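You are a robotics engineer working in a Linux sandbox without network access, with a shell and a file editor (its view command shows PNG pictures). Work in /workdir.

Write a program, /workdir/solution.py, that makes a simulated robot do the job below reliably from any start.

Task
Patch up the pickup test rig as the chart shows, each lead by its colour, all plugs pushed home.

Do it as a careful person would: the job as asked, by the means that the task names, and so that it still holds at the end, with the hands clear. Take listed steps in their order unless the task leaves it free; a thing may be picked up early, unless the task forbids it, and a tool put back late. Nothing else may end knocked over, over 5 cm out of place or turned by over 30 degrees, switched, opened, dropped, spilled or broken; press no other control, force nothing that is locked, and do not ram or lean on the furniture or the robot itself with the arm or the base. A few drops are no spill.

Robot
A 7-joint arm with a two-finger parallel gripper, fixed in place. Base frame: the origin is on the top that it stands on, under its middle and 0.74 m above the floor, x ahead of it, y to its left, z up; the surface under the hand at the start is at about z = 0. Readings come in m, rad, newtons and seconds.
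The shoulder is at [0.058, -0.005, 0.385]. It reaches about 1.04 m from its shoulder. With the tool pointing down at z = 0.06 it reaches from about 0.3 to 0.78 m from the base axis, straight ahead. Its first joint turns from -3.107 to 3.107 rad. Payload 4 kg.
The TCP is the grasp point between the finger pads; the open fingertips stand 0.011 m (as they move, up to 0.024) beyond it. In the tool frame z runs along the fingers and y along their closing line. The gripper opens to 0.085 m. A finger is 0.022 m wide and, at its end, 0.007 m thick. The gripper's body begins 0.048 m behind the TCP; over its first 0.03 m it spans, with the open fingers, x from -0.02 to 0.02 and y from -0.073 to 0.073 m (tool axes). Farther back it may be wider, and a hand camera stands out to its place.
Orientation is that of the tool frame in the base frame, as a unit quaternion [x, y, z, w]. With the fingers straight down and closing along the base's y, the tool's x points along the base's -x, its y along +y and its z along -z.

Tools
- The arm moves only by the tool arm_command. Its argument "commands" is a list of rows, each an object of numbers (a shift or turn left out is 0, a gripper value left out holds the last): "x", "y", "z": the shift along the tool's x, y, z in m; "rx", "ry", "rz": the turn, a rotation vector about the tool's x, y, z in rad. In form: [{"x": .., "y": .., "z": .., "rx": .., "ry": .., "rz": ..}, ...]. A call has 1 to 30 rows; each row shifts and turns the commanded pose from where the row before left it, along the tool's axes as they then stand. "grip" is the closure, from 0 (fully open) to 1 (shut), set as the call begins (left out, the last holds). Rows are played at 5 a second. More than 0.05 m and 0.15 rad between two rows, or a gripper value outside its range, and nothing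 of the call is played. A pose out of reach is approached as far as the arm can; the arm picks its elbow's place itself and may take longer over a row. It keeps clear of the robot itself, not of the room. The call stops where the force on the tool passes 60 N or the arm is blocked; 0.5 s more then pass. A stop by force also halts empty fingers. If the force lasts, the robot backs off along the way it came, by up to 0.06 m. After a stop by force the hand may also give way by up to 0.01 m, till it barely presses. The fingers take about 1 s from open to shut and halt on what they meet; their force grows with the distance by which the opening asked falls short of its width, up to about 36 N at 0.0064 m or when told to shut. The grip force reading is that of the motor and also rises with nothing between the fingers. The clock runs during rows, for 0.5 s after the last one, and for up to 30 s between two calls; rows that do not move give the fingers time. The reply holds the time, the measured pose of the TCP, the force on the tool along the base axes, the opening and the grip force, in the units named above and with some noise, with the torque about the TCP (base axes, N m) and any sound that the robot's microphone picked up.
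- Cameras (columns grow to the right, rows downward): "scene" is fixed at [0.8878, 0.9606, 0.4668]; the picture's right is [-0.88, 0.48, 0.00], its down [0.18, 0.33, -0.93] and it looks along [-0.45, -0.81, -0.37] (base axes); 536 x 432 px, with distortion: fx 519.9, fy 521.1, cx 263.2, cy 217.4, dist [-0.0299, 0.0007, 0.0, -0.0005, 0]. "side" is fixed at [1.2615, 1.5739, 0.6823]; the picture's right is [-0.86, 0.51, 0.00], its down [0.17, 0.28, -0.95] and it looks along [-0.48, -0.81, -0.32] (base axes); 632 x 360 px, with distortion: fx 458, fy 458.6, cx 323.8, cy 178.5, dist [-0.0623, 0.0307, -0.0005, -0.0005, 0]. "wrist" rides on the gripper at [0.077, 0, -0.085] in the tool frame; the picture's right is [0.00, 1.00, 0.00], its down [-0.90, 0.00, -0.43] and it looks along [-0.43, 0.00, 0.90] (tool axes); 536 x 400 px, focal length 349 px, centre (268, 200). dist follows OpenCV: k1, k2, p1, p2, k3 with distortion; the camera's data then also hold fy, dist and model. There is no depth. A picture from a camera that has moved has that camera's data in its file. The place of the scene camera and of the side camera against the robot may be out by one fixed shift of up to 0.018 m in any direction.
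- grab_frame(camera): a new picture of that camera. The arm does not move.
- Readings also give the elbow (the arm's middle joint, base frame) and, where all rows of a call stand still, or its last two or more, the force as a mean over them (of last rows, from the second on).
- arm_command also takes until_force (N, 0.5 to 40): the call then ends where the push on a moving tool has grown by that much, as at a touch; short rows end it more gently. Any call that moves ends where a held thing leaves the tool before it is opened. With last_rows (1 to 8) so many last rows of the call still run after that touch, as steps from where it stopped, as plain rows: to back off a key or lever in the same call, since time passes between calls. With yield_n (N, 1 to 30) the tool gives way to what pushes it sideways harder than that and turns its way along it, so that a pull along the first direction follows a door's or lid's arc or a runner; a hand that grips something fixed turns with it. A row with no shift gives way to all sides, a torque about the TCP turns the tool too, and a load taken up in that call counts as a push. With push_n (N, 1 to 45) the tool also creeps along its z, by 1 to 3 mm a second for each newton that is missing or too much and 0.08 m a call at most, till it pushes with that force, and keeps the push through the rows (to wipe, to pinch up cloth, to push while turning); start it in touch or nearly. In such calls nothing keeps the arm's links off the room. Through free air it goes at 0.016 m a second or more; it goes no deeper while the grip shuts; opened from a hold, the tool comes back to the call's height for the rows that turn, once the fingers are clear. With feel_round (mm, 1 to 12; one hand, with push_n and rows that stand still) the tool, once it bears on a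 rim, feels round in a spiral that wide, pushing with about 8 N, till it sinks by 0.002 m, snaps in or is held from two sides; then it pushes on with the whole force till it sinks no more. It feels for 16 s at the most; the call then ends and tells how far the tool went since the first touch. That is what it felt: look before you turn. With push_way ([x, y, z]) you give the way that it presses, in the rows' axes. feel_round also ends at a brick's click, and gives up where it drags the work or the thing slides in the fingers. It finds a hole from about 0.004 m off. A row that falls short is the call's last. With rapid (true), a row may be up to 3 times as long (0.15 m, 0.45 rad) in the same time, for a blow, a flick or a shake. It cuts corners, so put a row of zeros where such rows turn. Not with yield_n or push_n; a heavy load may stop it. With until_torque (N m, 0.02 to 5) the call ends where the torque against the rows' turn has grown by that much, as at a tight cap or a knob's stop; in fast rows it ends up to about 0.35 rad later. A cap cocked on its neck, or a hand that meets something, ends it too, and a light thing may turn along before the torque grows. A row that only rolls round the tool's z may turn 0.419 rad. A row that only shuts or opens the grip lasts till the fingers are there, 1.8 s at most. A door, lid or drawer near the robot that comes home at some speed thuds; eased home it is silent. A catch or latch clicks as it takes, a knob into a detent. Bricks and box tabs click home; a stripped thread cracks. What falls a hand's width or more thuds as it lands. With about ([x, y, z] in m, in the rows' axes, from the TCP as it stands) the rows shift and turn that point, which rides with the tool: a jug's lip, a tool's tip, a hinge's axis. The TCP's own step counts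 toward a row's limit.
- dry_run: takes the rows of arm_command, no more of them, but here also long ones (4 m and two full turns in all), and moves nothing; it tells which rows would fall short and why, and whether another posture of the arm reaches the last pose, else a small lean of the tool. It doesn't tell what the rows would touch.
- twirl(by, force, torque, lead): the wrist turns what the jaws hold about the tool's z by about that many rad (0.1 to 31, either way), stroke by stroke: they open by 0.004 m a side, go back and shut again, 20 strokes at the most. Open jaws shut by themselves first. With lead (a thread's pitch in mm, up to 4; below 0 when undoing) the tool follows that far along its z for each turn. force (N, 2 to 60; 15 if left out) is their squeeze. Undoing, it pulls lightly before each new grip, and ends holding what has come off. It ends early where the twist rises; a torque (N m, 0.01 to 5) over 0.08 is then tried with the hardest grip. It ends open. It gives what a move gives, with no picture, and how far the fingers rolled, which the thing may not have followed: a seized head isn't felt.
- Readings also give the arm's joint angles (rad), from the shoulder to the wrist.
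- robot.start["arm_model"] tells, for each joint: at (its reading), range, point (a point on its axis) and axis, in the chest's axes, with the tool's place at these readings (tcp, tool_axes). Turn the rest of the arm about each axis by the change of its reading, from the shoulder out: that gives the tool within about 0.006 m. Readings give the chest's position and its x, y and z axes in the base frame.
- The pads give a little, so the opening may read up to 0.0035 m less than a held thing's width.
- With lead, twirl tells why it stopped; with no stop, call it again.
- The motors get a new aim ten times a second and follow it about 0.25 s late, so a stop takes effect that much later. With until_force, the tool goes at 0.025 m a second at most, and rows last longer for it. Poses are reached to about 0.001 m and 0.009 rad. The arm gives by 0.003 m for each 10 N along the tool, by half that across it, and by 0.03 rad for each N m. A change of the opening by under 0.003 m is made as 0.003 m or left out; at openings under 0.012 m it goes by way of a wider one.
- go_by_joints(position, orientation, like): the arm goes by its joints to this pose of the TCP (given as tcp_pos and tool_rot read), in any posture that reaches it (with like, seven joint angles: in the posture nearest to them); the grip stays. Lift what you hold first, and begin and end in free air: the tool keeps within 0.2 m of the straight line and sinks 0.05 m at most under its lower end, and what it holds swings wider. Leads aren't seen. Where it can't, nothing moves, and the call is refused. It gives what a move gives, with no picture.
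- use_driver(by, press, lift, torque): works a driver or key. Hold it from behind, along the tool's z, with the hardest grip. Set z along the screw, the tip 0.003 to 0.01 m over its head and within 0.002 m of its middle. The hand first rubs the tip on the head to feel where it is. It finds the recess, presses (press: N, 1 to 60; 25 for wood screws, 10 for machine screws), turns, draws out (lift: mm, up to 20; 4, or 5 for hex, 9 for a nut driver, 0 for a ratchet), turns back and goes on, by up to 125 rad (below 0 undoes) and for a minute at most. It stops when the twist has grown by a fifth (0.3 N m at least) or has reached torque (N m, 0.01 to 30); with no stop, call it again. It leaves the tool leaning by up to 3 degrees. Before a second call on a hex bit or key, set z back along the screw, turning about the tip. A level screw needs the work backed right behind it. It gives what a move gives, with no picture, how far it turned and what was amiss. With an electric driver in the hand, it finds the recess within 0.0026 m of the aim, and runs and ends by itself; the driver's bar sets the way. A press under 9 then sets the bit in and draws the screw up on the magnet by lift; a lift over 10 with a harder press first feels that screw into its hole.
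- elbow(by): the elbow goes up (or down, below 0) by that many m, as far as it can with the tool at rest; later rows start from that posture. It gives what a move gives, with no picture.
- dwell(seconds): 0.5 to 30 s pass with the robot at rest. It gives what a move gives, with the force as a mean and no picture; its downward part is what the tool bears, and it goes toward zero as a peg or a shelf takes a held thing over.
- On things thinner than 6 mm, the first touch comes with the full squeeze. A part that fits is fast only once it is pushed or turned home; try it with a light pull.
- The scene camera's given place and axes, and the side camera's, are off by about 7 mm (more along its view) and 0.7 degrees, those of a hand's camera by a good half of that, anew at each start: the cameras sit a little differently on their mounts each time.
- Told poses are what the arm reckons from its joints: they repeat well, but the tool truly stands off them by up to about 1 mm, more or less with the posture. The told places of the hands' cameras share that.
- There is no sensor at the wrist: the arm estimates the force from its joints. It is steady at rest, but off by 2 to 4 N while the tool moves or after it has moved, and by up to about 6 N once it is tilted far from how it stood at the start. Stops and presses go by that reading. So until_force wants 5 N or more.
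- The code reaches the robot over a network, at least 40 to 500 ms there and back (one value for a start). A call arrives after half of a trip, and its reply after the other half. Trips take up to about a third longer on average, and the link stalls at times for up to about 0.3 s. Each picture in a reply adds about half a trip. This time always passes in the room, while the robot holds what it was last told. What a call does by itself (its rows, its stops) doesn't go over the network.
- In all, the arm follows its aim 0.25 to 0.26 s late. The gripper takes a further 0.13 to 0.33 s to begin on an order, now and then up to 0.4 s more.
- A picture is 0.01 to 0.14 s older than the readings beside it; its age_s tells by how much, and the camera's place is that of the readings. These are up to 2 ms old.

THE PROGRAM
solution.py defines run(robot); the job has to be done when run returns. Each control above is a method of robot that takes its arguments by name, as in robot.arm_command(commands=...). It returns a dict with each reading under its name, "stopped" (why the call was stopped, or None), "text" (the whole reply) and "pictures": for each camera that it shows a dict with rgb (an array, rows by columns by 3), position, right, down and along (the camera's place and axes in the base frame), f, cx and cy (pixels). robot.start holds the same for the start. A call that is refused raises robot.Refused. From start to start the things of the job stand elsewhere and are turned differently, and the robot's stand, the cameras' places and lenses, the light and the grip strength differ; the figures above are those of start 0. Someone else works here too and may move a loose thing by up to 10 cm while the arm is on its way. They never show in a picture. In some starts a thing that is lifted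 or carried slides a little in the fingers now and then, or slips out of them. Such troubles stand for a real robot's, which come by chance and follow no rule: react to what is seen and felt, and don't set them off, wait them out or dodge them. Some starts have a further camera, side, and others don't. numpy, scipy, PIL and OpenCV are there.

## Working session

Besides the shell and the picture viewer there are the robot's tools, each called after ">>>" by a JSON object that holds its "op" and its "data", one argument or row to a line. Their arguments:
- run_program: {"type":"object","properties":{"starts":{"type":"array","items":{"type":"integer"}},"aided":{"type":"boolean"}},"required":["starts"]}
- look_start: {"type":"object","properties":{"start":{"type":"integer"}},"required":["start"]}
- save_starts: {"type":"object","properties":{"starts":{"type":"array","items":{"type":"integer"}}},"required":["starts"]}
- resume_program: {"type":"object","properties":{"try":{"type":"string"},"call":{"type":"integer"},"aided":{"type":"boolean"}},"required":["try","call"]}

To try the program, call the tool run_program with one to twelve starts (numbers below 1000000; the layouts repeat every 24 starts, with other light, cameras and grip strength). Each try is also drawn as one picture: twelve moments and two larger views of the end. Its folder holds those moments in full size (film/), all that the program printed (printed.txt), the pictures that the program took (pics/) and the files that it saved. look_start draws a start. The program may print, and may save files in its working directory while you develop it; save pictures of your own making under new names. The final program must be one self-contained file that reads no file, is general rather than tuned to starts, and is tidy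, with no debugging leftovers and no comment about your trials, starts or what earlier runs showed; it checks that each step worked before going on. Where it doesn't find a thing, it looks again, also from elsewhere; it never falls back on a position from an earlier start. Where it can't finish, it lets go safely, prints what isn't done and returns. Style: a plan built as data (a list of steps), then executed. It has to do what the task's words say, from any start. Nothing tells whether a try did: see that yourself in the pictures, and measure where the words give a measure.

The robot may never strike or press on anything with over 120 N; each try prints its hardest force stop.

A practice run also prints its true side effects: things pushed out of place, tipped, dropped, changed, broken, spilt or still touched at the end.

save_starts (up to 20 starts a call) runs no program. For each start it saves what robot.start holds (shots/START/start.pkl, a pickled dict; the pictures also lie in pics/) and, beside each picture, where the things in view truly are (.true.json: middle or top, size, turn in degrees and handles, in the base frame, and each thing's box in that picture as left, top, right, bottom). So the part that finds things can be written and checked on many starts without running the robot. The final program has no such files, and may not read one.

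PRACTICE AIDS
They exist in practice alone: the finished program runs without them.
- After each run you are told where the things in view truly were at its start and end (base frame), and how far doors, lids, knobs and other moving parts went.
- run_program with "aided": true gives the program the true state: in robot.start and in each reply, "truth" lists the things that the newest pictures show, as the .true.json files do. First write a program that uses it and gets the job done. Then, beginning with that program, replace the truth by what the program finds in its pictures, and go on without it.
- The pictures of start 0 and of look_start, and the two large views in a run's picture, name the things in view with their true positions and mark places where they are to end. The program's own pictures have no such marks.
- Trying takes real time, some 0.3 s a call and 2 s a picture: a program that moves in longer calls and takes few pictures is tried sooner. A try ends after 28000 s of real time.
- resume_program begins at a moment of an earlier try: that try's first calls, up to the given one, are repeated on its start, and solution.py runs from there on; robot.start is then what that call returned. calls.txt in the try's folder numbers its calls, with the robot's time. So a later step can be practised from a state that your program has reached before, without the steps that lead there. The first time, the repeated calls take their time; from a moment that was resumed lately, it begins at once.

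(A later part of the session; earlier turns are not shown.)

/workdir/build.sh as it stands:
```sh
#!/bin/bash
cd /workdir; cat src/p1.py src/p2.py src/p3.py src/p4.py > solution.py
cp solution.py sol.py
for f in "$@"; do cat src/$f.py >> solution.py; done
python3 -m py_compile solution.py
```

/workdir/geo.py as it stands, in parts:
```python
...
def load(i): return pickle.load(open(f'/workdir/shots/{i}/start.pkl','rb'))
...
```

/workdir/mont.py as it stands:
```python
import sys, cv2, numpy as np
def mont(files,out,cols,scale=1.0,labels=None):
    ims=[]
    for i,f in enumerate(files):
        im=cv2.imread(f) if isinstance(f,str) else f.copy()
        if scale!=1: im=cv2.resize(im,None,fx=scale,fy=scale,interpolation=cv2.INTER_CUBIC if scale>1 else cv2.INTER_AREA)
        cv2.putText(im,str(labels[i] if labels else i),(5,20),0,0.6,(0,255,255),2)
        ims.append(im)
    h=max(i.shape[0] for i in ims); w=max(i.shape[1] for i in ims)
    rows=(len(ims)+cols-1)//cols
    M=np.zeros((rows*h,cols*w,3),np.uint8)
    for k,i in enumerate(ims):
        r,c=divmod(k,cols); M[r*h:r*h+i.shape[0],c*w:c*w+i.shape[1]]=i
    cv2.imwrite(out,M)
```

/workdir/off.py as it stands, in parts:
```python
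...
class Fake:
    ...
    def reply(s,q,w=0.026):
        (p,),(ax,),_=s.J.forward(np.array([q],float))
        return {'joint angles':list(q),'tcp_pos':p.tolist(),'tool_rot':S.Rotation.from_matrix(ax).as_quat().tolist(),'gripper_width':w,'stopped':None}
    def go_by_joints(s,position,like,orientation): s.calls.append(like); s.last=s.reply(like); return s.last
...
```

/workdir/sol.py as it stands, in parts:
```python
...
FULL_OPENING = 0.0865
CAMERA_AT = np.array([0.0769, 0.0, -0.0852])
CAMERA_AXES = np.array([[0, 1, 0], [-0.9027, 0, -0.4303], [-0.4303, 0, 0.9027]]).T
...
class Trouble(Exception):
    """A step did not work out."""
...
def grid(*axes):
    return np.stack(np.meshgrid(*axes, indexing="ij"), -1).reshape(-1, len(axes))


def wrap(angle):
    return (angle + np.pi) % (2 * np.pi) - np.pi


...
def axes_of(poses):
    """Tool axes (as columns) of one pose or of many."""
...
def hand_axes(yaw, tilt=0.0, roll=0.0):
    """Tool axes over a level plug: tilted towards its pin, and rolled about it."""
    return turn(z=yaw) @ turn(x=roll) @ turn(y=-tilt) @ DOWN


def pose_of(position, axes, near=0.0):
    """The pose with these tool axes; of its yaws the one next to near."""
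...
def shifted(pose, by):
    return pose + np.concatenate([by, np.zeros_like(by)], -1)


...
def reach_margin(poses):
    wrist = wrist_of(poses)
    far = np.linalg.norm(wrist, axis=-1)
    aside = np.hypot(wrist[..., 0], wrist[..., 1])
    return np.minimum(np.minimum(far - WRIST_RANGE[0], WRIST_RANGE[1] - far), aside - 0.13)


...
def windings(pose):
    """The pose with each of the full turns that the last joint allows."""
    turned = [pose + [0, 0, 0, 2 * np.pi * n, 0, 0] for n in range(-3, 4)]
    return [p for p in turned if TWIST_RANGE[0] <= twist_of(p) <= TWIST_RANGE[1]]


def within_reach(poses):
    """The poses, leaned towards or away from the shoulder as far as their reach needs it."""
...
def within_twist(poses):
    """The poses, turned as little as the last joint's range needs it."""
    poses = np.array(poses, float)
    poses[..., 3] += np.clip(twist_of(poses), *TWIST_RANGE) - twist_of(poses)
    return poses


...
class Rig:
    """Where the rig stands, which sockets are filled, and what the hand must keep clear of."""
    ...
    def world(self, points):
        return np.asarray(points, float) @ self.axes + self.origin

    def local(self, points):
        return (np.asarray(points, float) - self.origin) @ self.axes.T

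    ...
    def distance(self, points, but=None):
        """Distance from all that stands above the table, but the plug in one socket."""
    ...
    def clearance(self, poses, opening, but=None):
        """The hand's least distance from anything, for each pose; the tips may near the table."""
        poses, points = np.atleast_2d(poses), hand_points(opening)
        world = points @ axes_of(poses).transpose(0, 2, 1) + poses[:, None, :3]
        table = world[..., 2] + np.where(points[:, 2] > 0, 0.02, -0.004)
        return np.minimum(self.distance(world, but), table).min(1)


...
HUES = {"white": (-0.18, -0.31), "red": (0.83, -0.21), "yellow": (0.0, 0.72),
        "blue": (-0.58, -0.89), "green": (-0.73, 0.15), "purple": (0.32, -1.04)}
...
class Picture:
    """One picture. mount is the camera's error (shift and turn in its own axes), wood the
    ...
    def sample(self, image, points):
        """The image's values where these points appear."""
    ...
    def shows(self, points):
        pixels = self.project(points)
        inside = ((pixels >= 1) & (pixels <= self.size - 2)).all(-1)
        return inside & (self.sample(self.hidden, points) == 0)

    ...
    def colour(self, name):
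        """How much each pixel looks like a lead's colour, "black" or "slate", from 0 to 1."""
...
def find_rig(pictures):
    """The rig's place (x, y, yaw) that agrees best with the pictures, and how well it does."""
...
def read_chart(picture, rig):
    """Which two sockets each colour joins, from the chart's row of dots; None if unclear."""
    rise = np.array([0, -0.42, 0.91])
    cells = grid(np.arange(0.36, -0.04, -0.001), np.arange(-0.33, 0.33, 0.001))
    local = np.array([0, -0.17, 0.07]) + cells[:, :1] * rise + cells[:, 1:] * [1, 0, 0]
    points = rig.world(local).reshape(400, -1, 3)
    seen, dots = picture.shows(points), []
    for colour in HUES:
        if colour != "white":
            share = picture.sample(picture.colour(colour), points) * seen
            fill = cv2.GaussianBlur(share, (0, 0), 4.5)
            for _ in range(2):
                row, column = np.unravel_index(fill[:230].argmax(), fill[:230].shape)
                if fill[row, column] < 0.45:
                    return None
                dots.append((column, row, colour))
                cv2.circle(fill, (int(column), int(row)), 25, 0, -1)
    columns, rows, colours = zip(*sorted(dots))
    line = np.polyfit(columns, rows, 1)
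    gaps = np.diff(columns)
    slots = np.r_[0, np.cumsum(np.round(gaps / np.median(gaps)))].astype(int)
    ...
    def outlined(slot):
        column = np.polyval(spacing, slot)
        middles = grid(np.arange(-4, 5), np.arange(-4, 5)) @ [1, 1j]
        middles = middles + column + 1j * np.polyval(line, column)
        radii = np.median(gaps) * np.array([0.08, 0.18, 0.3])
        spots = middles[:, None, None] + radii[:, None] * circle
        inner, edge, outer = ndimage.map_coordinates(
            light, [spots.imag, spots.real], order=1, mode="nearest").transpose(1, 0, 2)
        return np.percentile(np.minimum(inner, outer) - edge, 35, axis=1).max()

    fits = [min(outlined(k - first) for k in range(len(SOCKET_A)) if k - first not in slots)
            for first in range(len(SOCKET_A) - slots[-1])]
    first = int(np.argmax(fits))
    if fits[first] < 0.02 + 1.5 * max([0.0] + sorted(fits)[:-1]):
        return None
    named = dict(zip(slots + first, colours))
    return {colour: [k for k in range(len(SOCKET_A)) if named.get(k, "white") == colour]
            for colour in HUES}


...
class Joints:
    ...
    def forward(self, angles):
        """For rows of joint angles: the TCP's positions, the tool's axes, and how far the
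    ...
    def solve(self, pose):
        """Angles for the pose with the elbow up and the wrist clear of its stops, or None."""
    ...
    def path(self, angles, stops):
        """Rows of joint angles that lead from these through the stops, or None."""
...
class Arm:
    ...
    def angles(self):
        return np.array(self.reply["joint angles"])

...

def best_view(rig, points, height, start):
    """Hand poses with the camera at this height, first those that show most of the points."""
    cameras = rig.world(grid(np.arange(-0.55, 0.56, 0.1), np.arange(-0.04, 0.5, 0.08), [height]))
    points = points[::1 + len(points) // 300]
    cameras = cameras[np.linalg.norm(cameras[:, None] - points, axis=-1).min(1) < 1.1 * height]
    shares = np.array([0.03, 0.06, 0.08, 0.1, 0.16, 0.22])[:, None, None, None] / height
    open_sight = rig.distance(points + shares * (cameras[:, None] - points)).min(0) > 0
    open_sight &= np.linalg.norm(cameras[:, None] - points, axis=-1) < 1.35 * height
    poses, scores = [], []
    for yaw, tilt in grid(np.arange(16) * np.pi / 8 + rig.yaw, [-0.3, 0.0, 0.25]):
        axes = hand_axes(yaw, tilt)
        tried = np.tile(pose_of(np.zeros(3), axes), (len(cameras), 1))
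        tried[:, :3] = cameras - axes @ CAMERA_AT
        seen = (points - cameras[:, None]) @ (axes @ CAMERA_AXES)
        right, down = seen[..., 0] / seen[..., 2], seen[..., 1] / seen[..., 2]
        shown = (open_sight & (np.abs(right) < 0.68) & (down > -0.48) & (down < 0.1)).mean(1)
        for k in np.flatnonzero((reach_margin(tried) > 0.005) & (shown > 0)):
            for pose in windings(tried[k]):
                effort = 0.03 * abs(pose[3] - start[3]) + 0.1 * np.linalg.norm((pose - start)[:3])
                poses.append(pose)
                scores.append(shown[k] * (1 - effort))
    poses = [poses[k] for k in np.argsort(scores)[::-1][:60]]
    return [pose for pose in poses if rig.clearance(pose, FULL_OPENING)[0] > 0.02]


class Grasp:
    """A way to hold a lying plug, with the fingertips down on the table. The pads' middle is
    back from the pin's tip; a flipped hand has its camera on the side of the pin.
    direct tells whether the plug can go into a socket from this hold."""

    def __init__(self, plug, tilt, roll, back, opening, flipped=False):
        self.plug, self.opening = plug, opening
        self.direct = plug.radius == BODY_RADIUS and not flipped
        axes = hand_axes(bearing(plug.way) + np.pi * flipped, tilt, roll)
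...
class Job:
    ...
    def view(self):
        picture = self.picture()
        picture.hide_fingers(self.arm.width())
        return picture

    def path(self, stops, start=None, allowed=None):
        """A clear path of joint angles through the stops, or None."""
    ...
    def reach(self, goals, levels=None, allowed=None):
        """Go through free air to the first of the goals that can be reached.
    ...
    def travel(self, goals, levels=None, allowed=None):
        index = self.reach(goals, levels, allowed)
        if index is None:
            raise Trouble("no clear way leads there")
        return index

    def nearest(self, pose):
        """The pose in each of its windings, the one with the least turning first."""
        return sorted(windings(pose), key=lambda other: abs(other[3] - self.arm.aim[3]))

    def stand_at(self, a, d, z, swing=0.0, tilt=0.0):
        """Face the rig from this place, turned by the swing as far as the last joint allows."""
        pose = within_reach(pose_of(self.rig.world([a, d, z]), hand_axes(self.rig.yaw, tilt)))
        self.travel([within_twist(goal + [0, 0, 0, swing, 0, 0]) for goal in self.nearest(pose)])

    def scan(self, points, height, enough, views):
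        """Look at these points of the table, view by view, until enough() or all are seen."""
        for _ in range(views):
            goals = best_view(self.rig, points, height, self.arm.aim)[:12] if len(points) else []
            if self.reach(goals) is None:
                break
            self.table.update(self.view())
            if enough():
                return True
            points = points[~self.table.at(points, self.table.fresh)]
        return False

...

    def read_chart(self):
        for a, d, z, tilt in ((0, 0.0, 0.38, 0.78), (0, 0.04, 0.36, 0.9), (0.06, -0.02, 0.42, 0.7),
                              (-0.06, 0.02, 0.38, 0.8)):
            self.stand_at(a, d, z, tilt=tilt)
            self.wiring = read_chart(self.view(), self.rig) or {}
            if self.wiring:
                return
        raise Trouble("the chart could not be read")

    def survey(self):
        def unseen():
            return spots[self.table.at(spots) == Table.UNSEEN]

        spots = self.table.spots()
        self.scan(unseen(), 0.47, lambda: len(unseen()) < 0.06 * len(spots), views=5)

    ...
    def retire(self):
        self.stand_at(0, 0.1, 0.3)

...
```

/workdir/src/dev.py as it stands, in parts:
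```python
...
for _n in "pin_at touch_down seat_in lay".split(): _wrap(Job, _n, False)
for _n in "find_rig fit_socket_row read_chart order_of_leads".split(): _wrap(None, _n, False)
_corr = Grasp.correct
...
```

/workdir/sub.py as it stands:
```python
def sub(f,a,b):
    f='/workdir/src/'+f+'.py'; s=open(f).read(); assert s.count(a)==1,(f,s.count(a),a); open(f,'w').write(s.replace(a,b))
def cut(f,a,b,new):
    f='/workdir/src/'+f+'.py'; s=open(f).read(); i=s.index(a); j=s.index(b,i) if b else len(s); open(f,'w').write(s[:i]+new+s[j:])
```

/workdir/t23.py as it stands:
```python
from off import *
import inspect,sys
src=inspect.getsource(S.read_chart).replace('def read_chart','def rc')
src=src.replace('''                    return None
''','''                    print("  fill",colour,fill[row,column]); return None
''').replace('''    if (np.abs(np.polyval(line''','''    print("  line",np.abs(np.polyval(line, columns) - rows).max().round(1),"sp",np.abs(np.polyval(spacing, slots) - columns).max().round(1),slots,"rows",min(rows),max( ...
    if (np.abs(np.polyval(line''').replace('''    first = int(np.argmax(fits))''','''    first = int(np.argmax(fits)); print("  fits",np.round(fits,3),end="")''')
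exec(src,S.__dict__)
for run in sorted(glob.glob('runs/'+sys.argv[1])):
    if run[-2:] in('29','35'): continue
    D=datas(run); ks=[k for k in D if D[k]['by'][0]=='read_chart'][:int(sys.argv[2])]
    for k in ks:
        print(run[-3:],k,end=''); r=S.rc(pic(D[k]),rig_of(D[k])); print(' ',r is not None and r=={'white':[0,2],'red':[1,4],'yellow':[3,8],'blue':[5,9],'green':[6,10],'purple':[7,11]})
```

View /workdir/tmp/m.png

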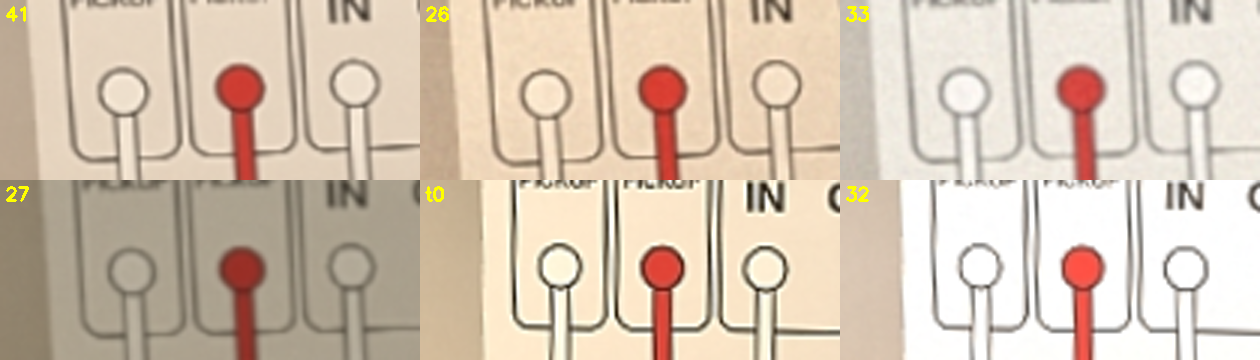

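```bash
cd /workdir && python3 - <<'E'
from sub import *
cut('p2','def read_chart','    for colour in HUES:\n        if colour != "white":\n            share','''def chart_points(rig, along, up):
    """Points on the chart's leaning sheet, along the rig and up from the sheet's foot."""
    up, along = np.meshgrid(up, along, indexing="ij")
    return rig.world(np.stack([along, -0.17 - 0.42 * up, 0.07 + 0.91 * up], -1))


def chart_middle(picture, rig):
    """Where along the rig the middle of the chart's coloured lines appears."""
    along = np.arange(-0.4, 0.4, 0.002)
    points = chart_points(rig, along, np.arange(0.13, 0.22, 0.002))
    share = sum(picture.sample(picture.colour(colour), points) for colour in HUES if colour != "white")
    lines = along[(share * picture.shows(points)).mean(0) > 0.15]
    return (lines.min() + lines.max()) / 2 if len(lines) else 0.0


def read_chart(picture, rig):
    """Which two sockets each colour joins, from the chart's row of dots; None if unclear."""
    points = chart_points(rig, np.arange(-0.4, 0.4, 0.001), np.arange(0.3, 0.14, -0.001))
    seen, dots = picture.shows(points), []
''')
sub('p2','np.unravel_index(fill[:230].argmax(), fill[:230].shape)','np.unravel_index(fill.argmax(), fill.shape)')
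cut('p2','        radii = np.median(gaps)','    fits = [min','''        radii = np.polyval(np.polyder(spacing), slot) * np.array([0.08, 0.32, 0.18, 0.2, 0.22])
        spots = middles[:, None] + radii[:, None, None] * circle
        values = ndimage.map_coordinates(light, [spots.imag, spots.real], order=1, mode="nearest")
        return np.percentile(values[:2].min(0) - values[2:].min(0), 35, axis=1).max()

''')
sub('p2','fits[first] < 0.02 + 1.5','fits[first] < 0.04 + 1.5')
cut('p3','def best_view','class Grasp','''def viewing(cameras, axes, points):
    """The hand poses with these tool axes that put the camera at these places, and for each
    which of the points are in its picture, clear of the fingers."""
    poses = shifted(pose_of(np.zeros(3), axes), cameras - axes @ CAMERA_AT)
    right, down, along = ((points - cameras[:, None]) @ (axes @ CAMERA_AXES)).transpose(2, 0, 1)
    return poses, (np.abs(right) < 0.68 * along) & (down > -0.48 * along) & (down < 0.1 * along)


def table_views(rig, points, height, start):
    """Hand poses with the camera at this height, first those that show most of the points."""
    cameras = rig.world(grid(np.arange(-0.55, 0.56, 0.1), np.arange(-0.04, 0.5, 0.08), [height]))
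    points = points[::1 + len(points) // 300]
    cameras = cameras[np.linalg.norm(cameras[:, None] - points, axis=-1).min(1) < 1.1 * height]
    shares = np.array([0.03, 0.06, 0.08, 0.1, 0.16, 0.22])[:, None, None, None] / height
    open_sight = rig.distance(points + shares * (cameras[:, None] - points)).min(0) > 0
    open_sight &= np.linalg.norm(cameras[:, None] - points, axis=-1) < 1.35 * height
    poses, scores = [], []
    for yaw, tilt in grid(np.arange(16) * np.pi / 8 + rig.yaw, [-0.3, 0.0, 0.25]):
        tried, framed = viewing(cameras, hand_axes(yaw, tilt), points)
        poses.append(tried)
        scores.append((open_sight & framed).mean(1))
    return best_views(rig, np.vstack(poses), np.concatenate(scores), start)


def chart_views(rig, middle, half, start):
    """Hand poses that show this stretch of the chart's row of dots, the closest first."""
    band = chart_points(rig, [middle - half, middle + half], [0.17, 0.25]).reshape(-1, 3)
    cameras = rig.world(grid(middle + np.arange(-0.12, 0.13, 0.04), np.arange(0, 0.33, 0.03),
                             np.arange(0.3, 0.7, 0.03)))
    sights = cameras - band.mean(0)
    sizes = 0.1 * (sights @ ([0, 0.91, 0.42] @ rig.axes)) / np.linalg.norm(sights, axis=1) ** 3
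    poses, scores = [], []
    for swing, tilt in grid([-0.2, 0.0, 0.2], np.arange(0.2, 1.1, 0.1)):
        tried, framed = viewing(cameras, hand_axes(rig.yaw + swing, tilt), band)
        poses.append(tried)
        scores.append(framed.all(1) * sizes * (1 - abs(swing) / 2) * (rig.local(tried[:, :3])[:, 1] > -0.1))
    return best_views(rig, np.vstack(poses), np.concatenate(scores), start)


def best_views(rig, poses, scores, start):
    """The best of the scored poses that are in reach and clear, with the way there counted in."""
    options = []
    for k in np.flatnonzero((reach_margin(poses) > 0.005) & (scores > 0)):
        for pose in windings(poses[k]):
            effort = 0.03 * abs(pose[3] - start[3]) + 0.1 * np.linalg.norm((pose - start)[:3])
            options.append((scores[k] * (1 - effort), pose))
    poses = [pose for _, pose in sorted(options, key=lambda option: -option[0])[:60]]
    return [pose for pose in poses if rig.clearance(pose, FULL_OPENING)[0] > 0.02]


''')
sub('p4','best_view(self.rig','table_views(self.rig')
cut('p4','    def read_chart(self):','    def survey','''    def read_chart(self):
        """Read the chart from a view of all that it may be, or from closer ones aimed at it."""
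        middle = 0.0
        for half in (0.33, 0.22, 0.26):
            self.travel(chart_views(self.rig, middle, half, self.arm.aim))
            picture = self.view()
            self.wiring = read_chart(picture, self.rig) or {}
            if self.wiring:
                return
            middle = chart_middle(picture, self.rig)
        raise Trouble("the chart could not be read")

''')
sub('p4','''    def stand_at(self, a, d, z, swing=0.0, tilt=0.0):''','''    def stand_at(self, a, d, z, swing=0.0):''')
sub('p4','''hand_axes(self.rig.yaw, tilt)))
        self.travel([within''','''hand_axes(self.rig.yaw)))
        self.travel([within''')
sub('dev','"find_rig fit_socket_row read_chart','"find_rig fit_socket_row chart_middle read_chart')
E
./build.sh dev; python3 t23.py '01[346]_*' 1 | cut -c1-120; cat > t25.py <<'E'
from off import *
import time
st=pickle.load(open('shots/1/start.pkl','rb'))
for n in range(24):
    s=pickle.load(open(f'shots/{n}/start.pkl','rb')) if os.path.exists(f'shots/{n}/start.pkl') else None
    place,m=S.find_rig([S.Picture(d) for d in s['pictures'].values()])
    f=Fake(s); j=S.Job(f); j.rig=S.Rig(*place)
    try: j.stand_at(0,0.13,S.OVERHEAD)
    except S.Trouble: print(n,'no overview'); continue
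    out=[]
    for mid,half in((0,0.33),(-0.12,0.22),(0.12,0.22),(0.0,0.26)):
        t=time.time(); V=S.chart_views(j.rig,mid,half,j.arm.aim); c=len(f.calls); i=j.reach(V)
        if i is None: out.append('NONE %d'%len(V)); continue
        v=V[i]; cam=v[:3]+S.axes_of(v)@S.CAMERA_AT
        out.append('%d/%d %s t%.1f r%.2f c%d'%(i,len(V),j.rig.local(v[:3]).round(2).tolist(),np.hypot(*v[4:]),np.linalg.norm(cam-S.chart_points(j.rig,[mid],[0.21])[0,0]),len(f.calls)-c))
    print(n,' | '.join(out),'%.1fs'%(time.time()-t))
E
python3 t25.py
```

```text
rt0 11  line 45.9 sp 2.0 [ 0  2  3  4  5  6  7  8  9 10] rows 83 159  False
t18 14  line 63.4 sp 3.4 [ 0  2  3  4  5  6  7  8  9 10] rows 80 159  False
t25 13  line 0.8 sp 0.5 [ 0  2  3  4  5  6  7  8  9 10] rows 79 80  fits [-0.003  0.221]  True
t26 11  line 0.5 sp 0.7 [ 0  2  3  4  5  6  7  8  9 10] rows 79 93  fits [0.003 0.39 ]  True
t27 12  line 0.4 sp 0.4 [ 0  2  3  4  5  6  7  8  9 10] rows 79 86  fits [-0.002  0.236]  True
t28 12  line 20.8 sp 0.4 [0 1 1 3 4 5 6 6 7 8] rows 97 127  False
t30 11  line 22.1 sp 1.5 [0 2 3 4 5 6 6 7 8 9] rows 85 117  False
t31 16  line 0.3 sp 0.4 [ 0  2  3  4  5  6  7  8  9 10] rows 86 91  fits [0.    0.362]  True
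t32 11  line 0.6 sp 0.7 [ 0  2  3  4  5  6  7  8  9 10] rows 85 89  fits [-0.001  0.499]  True
t33 39  line 0.5 sp 0.3 [ 0  2  3  4  5  6  7  8  9 10] rows 82 93  fits [-0.    0.25]  True
t34 35  line 0.5 sp 0.3 [ 0  2  3  4  5  6  7  8  9 10] rows 88 94  fits [-0.003  0.374]  True
t36 12  line 0.4 sp 0.5 [ 0  2  3  4  5  6  7  8  9 10] rows 84 88  fits [0.002 0.273]  True
t37 24  fill yellow 0.4303427
  False
t38 24  fill red 0.43585005
  False
t39 20  line 0.4 sp 0.4 [ 0  2  3  4  5  6  7  8  9 10] rows 89 92  fits [0.003 0.403]  True
t40 20  line 0.6 sp 0.5 [ 0  2  3  4  5  6  7  8  9 10] rows 80 87  fits [0.002 0.344]  True
t41 20  line 0.5 sp 0.4 [ 0  2  3  4  5  6  7  8  9 10] rows 80 93  fits [-0.002  0.382]  True
t43 20  line 63.3 sp 1.2 [ 0  2  3  4  4  5  6  7  9 10] rows 81 159  False
t44 20  line 55.5 sp 4.3 [0 2 3 4 5 6 6 7 8 9] rows 86 159  False
t45 20  line 0.5 sp 0.5 [ 0  2  3  4  5  6  7  8  9 10] rows 91 95  fits [0.004 0.336]  True
0 0/60 [0.0, 0.07, 0.46] t0.7 r0.49 c1 | 0/60 [-0.12, -0.08, 0.4] t0.7 r0.33 c1 | 0/60 [0.12, -0.08, 0.4] t0.7 r0.33 c1 | 0/60 [0.0, 0.01, 0.37] t0.9 r0.39 c1 0.8s
1 0/60 [0.0, 0.07, 0.46] t0.7 r0.49 c1 | 0/60 [-0.12, -0.08, 0.4] t0.7 r0.33 c1 | 0/60 [0.12, -0.08, 0.4] t0.7 r0.33 c1 | 0/60 [0.0, 0.01, 0.37] t0.9 r0.39 c1 0.7s
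2 0/60 [0.0, 0.07, 0.46] t0.7 r0.49 c1 | 0/60 [-0.12, -0.08, 0.4] t0.7 r0.33 c1 | 0/60 [0.12, -0.08, 0.4] t0.7 r0.33 c1 | 0/60 [0.0, 0.01, 0.37] t0.9 r0.39 c1 0.8s
3 0/60 [0.0, 0.07, 0.46] t0.7 r0.49 c1 | 0/60 [-0.12, -0.08, 0.4] t0.7 r0.33 c1 | 0/60 [0.12, -0.08, 0.4] t0.7 r0.33 c1 | 0/60 [0.0, 0.01, 0.37] t0.9 r0.39 c1 0.8s
4 0/39 [0.0, 0.02, 0.55] t0.4 r0.51 c1 | 0/60 [-0.12, -0.08, 0.4] t0.7 r0.33 c1 | 0/60 [0.06, -0.08, 0.4] t0.7 r0.34 c1 | 0/60 [0.0, -0.05, 0.47] t0.5 r0.40 c1 0.5s
5 0/60 [-0.0, 0.07, 0.46] t0.7 r0.49 c1 | 0/60 [-0.12, -0.08, 0.4] t0.7 r0.33 c1 | 0/60 [0.12, -0.08, 0.4] t0.7 r0.33 c1 | 0/60 [0.0, 0.01, 0.37] t0.9 r0.39 c1 0.5s
6 0/60 [0.0, 0.07, 0.46] t0.7 r0.49 c1 | 0/60 [-0.12, -0.08, 0.4] t0.7 r0.33 c1 | 0/60 [0.12, -0.08, 0.4] t0.7 r0.33 c1 | 0/60 [0.0, 0.01, 0.37] t0.9 r0.39 c1 0.8s
7 no overview
8 0/60 [0.0, 0.07, 0.46] t0.7 r0.49 c1 | 0/60 [-0.12, -0.08, 0.4] t0.7 r0.33 c1 | 0/60 [0.12, -0.08, 0.4] t0.7 r0.33 c1 | 0/60 [0.0, 0.01, 0.37] t0.9 r0.39 c1 0.8s
9 0/60 [0.0, 0.07, 0.46] t0.7 r0.49 c1 | 0/60 [-0.12, -0.08, 0.4] t0.7 r0.33 c1 | 0/60 [0.12, -0.08, 0.4] t0.7 r0.33 c1 | 0/60 [0.0, 0.01, 0.37] t0.9 r0.39 c1 0.7s
10 0/60 [0.0, 0.07, 0.46] t0.7 r0.49 c1 | 0/60 [-0.12, -0.08, 0.4] t0.7 r0.33 c1 | 0/60 [0.12, -0.08, 0.4] t0.7 r0.33 c1 | 0/60 [-0.0, 0.01, 0.37] t0.9 r0.39 c1 0.5s
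11 0/60 [0.0, 0.07, 0.46] t0.7 r0.49 c1 | 0/60 [-0.12, -0.08, 0.4] t0.7 r0.33 c1 | 0/60 [0.12, -0.08, 0.4] t0.7 r0.33 c1 | 0/60 [0.0, 0.01, 0.37] t0.9 r0.39 c1 0.8s
12 0/60 [0.0, 0.07, 0.46] t0.7 r0.49 c1 | 0/60 [-0.12, -0.08, 0.4] t0.7 r0.33 c1 | 0/60 [0.12, -0.08, 0.4] t0.7 r0.33 c1 | 0/60 [0.0, 0.01, 0.37] t0.9 r0.39 c1 0.5s
13 0/48 [0.0, 0.02, 0.55] t0.4 r0.51 c1 | 0/60 [-0.12, -0.08, 0.4] t0.7 r0.33 c1 | 0/60 [0.06, -0.08, 0.4] t0.7 r0.34 c1 | 0/60 [0.0, -0.05, 0.47] t0.5 r0.40 c1 0.4s
14 0/44 [0.0, 0.02, 0.55] t0.4 r0.51 c1 | 0/60 [-0.12, -0.08, 0.4] t0.7 r0.33 c1 | 0/60 [0.06, -0.08, 0.4] t0.7 r0.34 c1 | 0/60 [0.0, -0.05, 0.47] t0.5 r0.40 c1 0.4s
15 0/60 [0.0, 0.07, 0.46] t0.7 r0.49 c1 | 0/60 [-0.12, -0.08, 0.4] t0.7 r0.33 c1 | 0/60 [0.12, -0.08, 0.4] t0.7 r0.33 c1 | 0/60 [0.0, 0.01, 0.37] t0.9 r0.39 c1 0.5s
16 0/60 [0.0, 0.07, 0.46] t0.7 r0.49 c1 | 0/60 [-0.12, -0.08, 0.4] t0.7 r0.33 c1 | 0/60 [0.12, -0.08, 0.4] t0.7 r0.33 c1 | 0/60 [0.0, 0.01, 0.37] t0.9 r0.39 c1 0.8s
17 0/60 [0.0, 0.07, 0.46] t0.7 r0.49 c1 | 0/60 [-0.12, -0.08, 0.4] t0.7 r0.33 c1 | 0/60 [0.12, -0.08, 0.4] t0.7 r0.33 c1 | 0/60 [0.0, 0.01, 0.37] t0.9 r0.39 c1 0.8s
18 no overview
19 0/41 [0.0, 0.02, 0.55] t0.4 r0.51 c1 | 0/60 [-0.12, -0.08, 0.4] t0.7 r0.33 c1 | 0/60 [0.06, -0.08, 0.4] t0.7 r0.34 c1 | 0/60 [0.0, -0.05, 0.47] t0.5 r0.40 c1 0.5s
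20 0/60 [0.0, 0.07, 0.46] t0.7 r0.49 c1 | 0/60 [-0.12, -0.08, 0.4] t0.7 r0.33 c1 | 0/60 [0.12, -0.08, 0.4] t0.7 r0.33 c1 | 0/60 [-0.0, 0.01, 0.37] t0.9 r0.39 c1 0.9s
21 0/60 [0.0, 0.07, 0.46] t0.7 r0.49 c1 | 0/60 [-0.12, -0.08, 0.4] t0.7 r0.33 c1 | 0/60 [0.12, -0.08, 0.4] t0.7 r0.33 c1 | 0/60 [0.0, 0.01, 0.37] t0.9 r0.39 c1 0.8s
22 0/60 [0.0, 0.07, 0.46] t0.7 r0.49 c1 | 0/60 [-0.12, -0.08, 0.4] t0.7 r0.33 c1 | 0/60 [0.12, -0.08, 0.4] t0.7 r0.33 c1 | 0/60 [0.0, 0.01, 0.37] t0.9 r0.39 c1 0.7s
23 0/58 [0.0, 0.02, 0.55] t0.4 r0.51 c1 | 0/60 [-0.12, -0.08, 0.4] t0.7 r0.33 c1 | 0/60 [0.12, -0.08, 0.4] t0.7 r0.33 c1 | 0/60 [0.0, -0.02, 0.43] t0.7 r0.40 c1 0.4s
```

```bash
cd /workdir && python3 - <<'E'
from sub import *
sub('p2','fill = cv2.GaussianBlur(share, (0, 0), 4.5)','fill = cv2.GaussianBlur(share, (0, 0), 4.5, borderType=cv2.BORDER_CONSTANT)')
E
./build.sh dev; python3 t23.py '01[346]_*' 2 | awk '{print $1,$2,$NF}' | tr '\n' ';'; cat > t26.py <<'E'
from off import *
for n in (7,18,4,13):
    s=pickle.load(open(f'shots/{n}/start.pkl','rb'))
    place,m=S.find_rig([S.Picture(d) for d in s['pictures'].values()])
    f=Fake(s); j=S.Job(f); j.rig=rig=S.Rig(*place); print(n,place,j.arm.aim)
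    for a,d,z in((0,0.13,0.41),(0,0.1,0.3),(0,0.1,0.41),(0,0.06,0.2)):
      pose=S.within_reach(S.pose_of(rig.world([a,d,z]),S.hand_axes(rig.yaw)))
      for g in j.nearest(pose):
        q=j.arm.joints.solve(g); print('  ',g,q,rig.clearance(g,0.086),None if q is None else j.arm.joints.forward(q[None])[2])
E
python3 t26.py
```

```text
rt0 11 True;t18 14 True;t25 13 True;t26 11 True;t27 12 True;t28 12 False;t28 14 0.0;False  False;t30 11 False;t30 13 True;t31 16 True;t32 11 True;t33 39 True;t34 35 True;t36 12 True;t37 24 0.4141924;False  False;t37 27 0.4141255;False  False;t38 24 0.43585005;False  False;t38 27 0.4368735;False  False;t39 20 True;t40 20 True;t41 20 True;t41 22 True;t43 20 False;t43 22 0.43291876;False  False;t44 20 False;t44 22 True;t45 20 True;7 [ 0.3505 -0.122   0.    ] [ 0.3421 -0.3166  0.3508 -6.2832  0.     -0.    ]
   [ 0.2205 -0.122   0.41   -6.2832  0.      0.    ] [-1.9612 -0.4452 -0.7784  2.0361 -0.31    1.4394 -1.8658] [0.0529] [0.1798]
   [ 0.2505 -0.122   0.3    -6.2832  0.      0.    ] [-2.3462  0.0826 -1.7864  2.2633  0.1029  0.8989 -2.6468] [0.0644] [0.1869]
   [ 0.2505 -0.122   0.41   -6.2832  0.      0.    ] [ 0.1477 -0.2477  0.5523  2.0254  0.1328  1.3303 -2.7825] [0.0676] [0.1768]
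   [ 0.2905 -0.122   0.2    -6.2832  0.      0.    ] [-0.3365  0.2801  0.1884  2.39   -0.1126  0.4788 -2.524 ] [0.0926] [0.2996]
18 [ 0.3475 -0.097  -0.004 ] [ 0.5334 -0.1039  0.2869 -6.2832  0.     -0.    ]
   [ 0.2175 -0.0965  0.41   -6.2872  0.      0.    ] [-1.8907 -0.5097 -0.7167  2.0653 -0.3277  1.48   -1.8748] [0.03] [0.1798]
   [ 0.2475 -0.0966  0.3    -6.2872  0.      0.    ] [-0.0592 -0.1037  0.388   2.3337  0.0496  0.9046 -2.7313] [0.0433] [0.1746]
   [ 0.2475 -0.0966  0.41   -6.2872  0.      0.    ] [ 0.1382 -0.2739  0.452   2.0506  0.1215  1.3402 -2.8747] [0.0508] [0.1763]
   [ 0.2875 -0.0968  0.2    -6.2872  0.      0.    ] [-0.1515  0.2611  0.3083  2.4317 -0.1752  0.4667 -2.5393] [0.0751] [0.285]
4 [ 0.3455  0.042  -0.028 ] [ 0.3895  0.3691  0.3649  0.      0.     -0.    ]
   [ 0.2156  0.0456  0.41   -0.028   0.      0.    ] [ 0.8946 -0.4074  0.3573  2.1274  0.1411  1.4001  2.5248] [0.03] [0.2448]
   [ 0.2455  0.0448  0.3    -0.028   0.      0.    ] [ 1.1859 -0.24    0.7873  2.3861  0.2106  0.9372  2.5743] [0.0153] [0.2541]
   [ 0.2455  0.0448  0.3    -6.3112  0.      0.    ] None [0.0153] None
   [ 0.2455  0.0448  0.41   -0.028   0.      0.    ] [ 1.0295 -0.3622  0.5191  2.0871  0.1802  1.3755  2.5391] [0.03] [0.2601]
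   [ 0.2455  0.0448  0.41   -6.3112  0.      0.    ] None [0.03] None
   [ 0.2855  0.0437  0.2    -0.028   0.      0.    ] [-0.2684  0.281  -0.542   2.4582  0.3267  0.4623  2.5627] [0.0536] [0.2935]
   [ 0.2855  0.0437  0.2    -6.3112  0.      0.    ] [ 1.045   0.3545  1.0934  2.4987 -0.6169  0.562  -2.6076] [0.0536] [0.2004]
13 [ 0.3485 -0.021   0.024 ] [ 0.3327  0.3749  0.2884 -0.     -0.002  -0.    ]
   [ 0.2185 -0.0241  0.41    0.024   0.      0.    ] [ 1.1633 -0.6049  0.6192  2.1364  0.3369  1.5209  2.5152] [0.03] [0.3108]
   [ 0.2185 -0.0241  0.41   -6.2592  0.      0.    ] [ 0.0241 -0.3667  0.1115  2.1234  0.0399  1.383  -3.0443] [0.03] [0.166]
   [ 0.2485 -0.0234  0.3     0.024   0.      0.    ] [ 1.3736 -0.5004  1.0379  2.3925  0.4894  1.0739  2.5224] [0.0141] [0.3279]
   [ 0.2485 -0.0234  0.3    -6.2592  0.      0.    ] [ 0.0731 -0.1476  0.1774  2.3733  0.0323  0.914  -3.0346] [0.0141] [0.1737]
   [ 0.2485 -0.0234  0.41    0.024   0.      0.    ] [ 1.2801 -0.5755  0.7477  2.0939  0.3802  1.4972  2.5174] [0.03] [0.3283]
   [ 0.2485 -0.0234  0.41   -6.2592  0.      0.    ] [ 0.0275 -0.286   0.1112  2.078   0.0312  1.348  -3.0443] [0.03] [0.1636]
   [ 0.2885 -0.0224  0.2     0.024   0.      0.    ] [-0.8317  0.3743 -0.9056  2.4512  0.6023  0.533   2.5923] [0.0541] [0.3422]
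   [ 0.2885 -0.0224  0.2    -6.2592  0.      0.    ] [ 0.4628  0.2615  0.6858  2.4917 -0.3679  0.4731 -2.5809] [0.0541] [0.2453]
```

```bash
cd /workdir && python3 - <<'E'
from sub import *
cut('p4','    def stand_at(self','    def scan(','''    def stand_at(self, a, d, z, swing=0.0):
        """Face the rig from this place, turned by the swing; or as nearly so as the arm can."""
        poses = [within_reach(pose_of(self.rig.world([a, d * share, z]), hand_axes(self.rig.yaw)))
                 for share in (1.0, 0.7, 0.4)]
        self.travel([within_twist(goal + [0, 0, 0, swing + more, 0, 0])
                     for pose in poses for more in (0.0, -0.4, 0.4) for goal in self.nearest(pose)])

''')
sub('p4','self.stand_at(0, 0.1, 0.3)','self.stand_at(0, 0.05, 0.3)')
E
./build.sh dev; cat > t27.py <<'E'
from off import *
import time,sys
if not os.path.exists('tmp/places.pkl'):
    P={}
    for n in range(24):
        s=pickle.load(open(f'shots/{n}/start.pkl','rb')); P[n]=S.find_rig([S.Picture(d) for d in s['pictures'].values()])[0]
    pickle.dump(P,open('tmp/places.pkl','wb'))
P=pickle.load(open('tmp/places.pkl','rb'))
for n in range(24):
    s=pickle.load(open(f'shots/{n}/start.pkl','rb'))
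    f=Fake(s); j=S.Job(f); j.rig=S.Rig(*P[n]); out=[]; t=time.time()
    up=j.arm.aim.copy(); up[2]=0.41; q=S.least_squares(lambda q:np.r_[300*(j.arm.joints.forward(q[None])[0][0]-up[:3]),100*(j.arm.joints.forward(q[None])[1][0]-S.axes_of(up)).ravel(),q-j.arm.angles()],j.arm.angles()).x
    j.arm.reply=f.last=f.reply(q,0.085); j.arm.aim=j.arm.pose()
    for v in [(0,-0.02,0.41,0),(0,0.06,0.2,0),(-0.12,0.06,0.11,-0.6),(0.12,0.06,0.11,0.6),(0,0.13,0.41,0),'c1','c2',(-0.144,0.02,0.16),(-0.144,0.01,0.13),(0,0.02,0.16),(0,0.01,0.13),(0.144,0.02,0.16),(0.144,0.01,0.13),(0,0.05,0.3)]:
        c=len(f.calls)
        try:
            if v=='c1': j.travel(S.chart_views(j.rig,0,0.33,j.arm.aim)); out.append('%d'%(len(f.calls)-c)); continue
            if v=='c2': j.travel(S.chart_views(j.rig,0.1,0.22,j.arm.aim)); j.arm.opening=0.02; j.arm.reply['gripper_width']=0.02; out.append('%d'%(len(f.calls)-c)); continue
            j.stand_at(*v); l=j.rig.local(j.arm.aim[:3]); sw=S.wrap(j.arm.aim[3]-j.rig.yaw)-(v[3] if len(v)>3 else 0)
            out.append('%d'%(len(f.calls)-c)+('(d%.2f)'%l[1] if abs(l[1]-v[1])>0.002 else '')+('(s%.1f)'%sw if abs(sw)>0.05 else ''))
        except S.Trouble: out.append('NONE')
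    print(n,P[n].round(2),' '.join(out),'%.0fs'%(time.time()-t))
E
python3 t27.py
```

```text
0 [0.52 0.08 5.5 ] 1 1 2 3 2 1 1 2 1 3 1 3 1 2 2s
1 [ 0.33  0.38 -0.  ] 1 1 2 3 2 1 1 2 1 3 1 3 1 2 2s
2 [ 0.45 -0.3   4.71] 1 1 2 3 2 1 1 2 1 3 1 3 1 2 2s
3 [0.44 0.16 5.5 ] 1 1 2 3 2 1 1 2 1 3 1 3 1 2 2s
4 [ 0.35  0.04 -0.03] 1 1 2 3 3 1 1 2 1 3 1 3 1 3 1s
5 [ 0.39 -0.23  3.93] 1 1 2 3 2 1 1 2 1 3 1 3 1 2 2s
6 [ 0.35  0.38 -0.02] 1 1 2 3 2 1 1 2 1 3 1 3 1 2 2s
7 [ 0.35 -0.12  0.  ] 1 1 3(s0.3) 4 7 1 3 3 1 3 1 3 1 2 2s
8 [0.34 0.38 0.  ] 1 1 2 3 2 1 1 2 1 3 1 3 1 2 2s
9 [0.51 0.09 5.47] 1 1 2 3 2 1 1 2 1 3 1 3 1 2 2s
10 [0.43 0.1  4.71] 1 1 2 3 2 1 1 2 1 3 1 3 1 2 1s
11 [0.52 0.09 5.5 ] 1 1 2 3 2 1 1 2 1 3 1 3 1 2 2s
12 [0.43 0.1  4.71] 1 1 2 3 2 1 1 2 1 3 1 3 1 2 1s
13 [ 0.35 -0.02  0.02] 2 1 3 3 2 1 1 2 1 3 1 3 1 2 1s
14 [ 0.34 -0.01 -0.  ] 1 1 3 3 2 1 1 2 1 3 1 3 1 2 1s
15 [0.44 0.1  4.72] 1 1 2 3 2 1 1 2 1 3 1 3 1 2 1s
16 [0.51 0.1  5.5 ] 1 1 2 3 2 1 1 2 1 3 1 3 1 2 2s
17 [0.51 0.1  5.48] 1 1 2 3 2 1 1 2 1 3 1 3 1 2 2s
18 [ 0.35 -0.1  -0.  ] 1 1 2(s0.4) 4 7 1 2 3 1 3 1 3 1 2 3s
19 [ 0.35  0.03 -0.02] 2 1 2 3 2 4 1 2 1 3 1 3 1 3 1s
20 [0.52 0.03 5.51] 1 1 2 3 2 1 1 2 1 3 1 3 1 2 2s
21 [0.52 0.1  5.49] 1 1 2 3 2 1 1 2 1 3 1 3 1 2 2s
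22 [0.52 0.09 5.52] 1 1 2 3 2 1 1 2 1 3 1 3 1 2 2s
23 [ 0.23 -0.26  5.5 ] 1 1 2(s0.5) 4 2 1 1 3 1 3 1 3 1 2 1s
```

```bash
cd /workdir && ls && wc -l src/*.py solution.py && cat build.sh
```

```text
__pycache__
base.py
brief.py
brief.sh
build.sh
e1.py
geo.py
lg.sh
mont.py
off.py
pics
rigc.py
rigs.pkl
runs
shots
show.py
sol.py
sol_old.py
solution.py
src
src_v2
src_v3
start0
sub.py
t1.py
t10.py
t11.py
t12.py
t13.py
t14.py
t15.py
t16.py
t17.py
t18.py
t19.py
t2.py
t20.py
t21.py
t22.py
t23.py
t24.py
t25.py
t26.py
t27.py
t3.py
t4.py
t5.py
t6.py
t7.py
t8.py
t9.py
takes.py
tmp
v1.py
    74 src/dev.py
   264 src/p1.py
   573 src/p2.py
   470 src/p3.py
   580 src/p4.py
    15 src/x1.py
    17 src/x2.py
  1961 solution.py
  3954 total
#!/bin/bash
cd /workdir; cat src/p1.py src/p2.py src/p3.py src/p4.py > solution.py
cp solution.py sol.py
for f in "$@"; do cat src/$f.py >> solution.py; done
python3 -m py_compile solution.py
```

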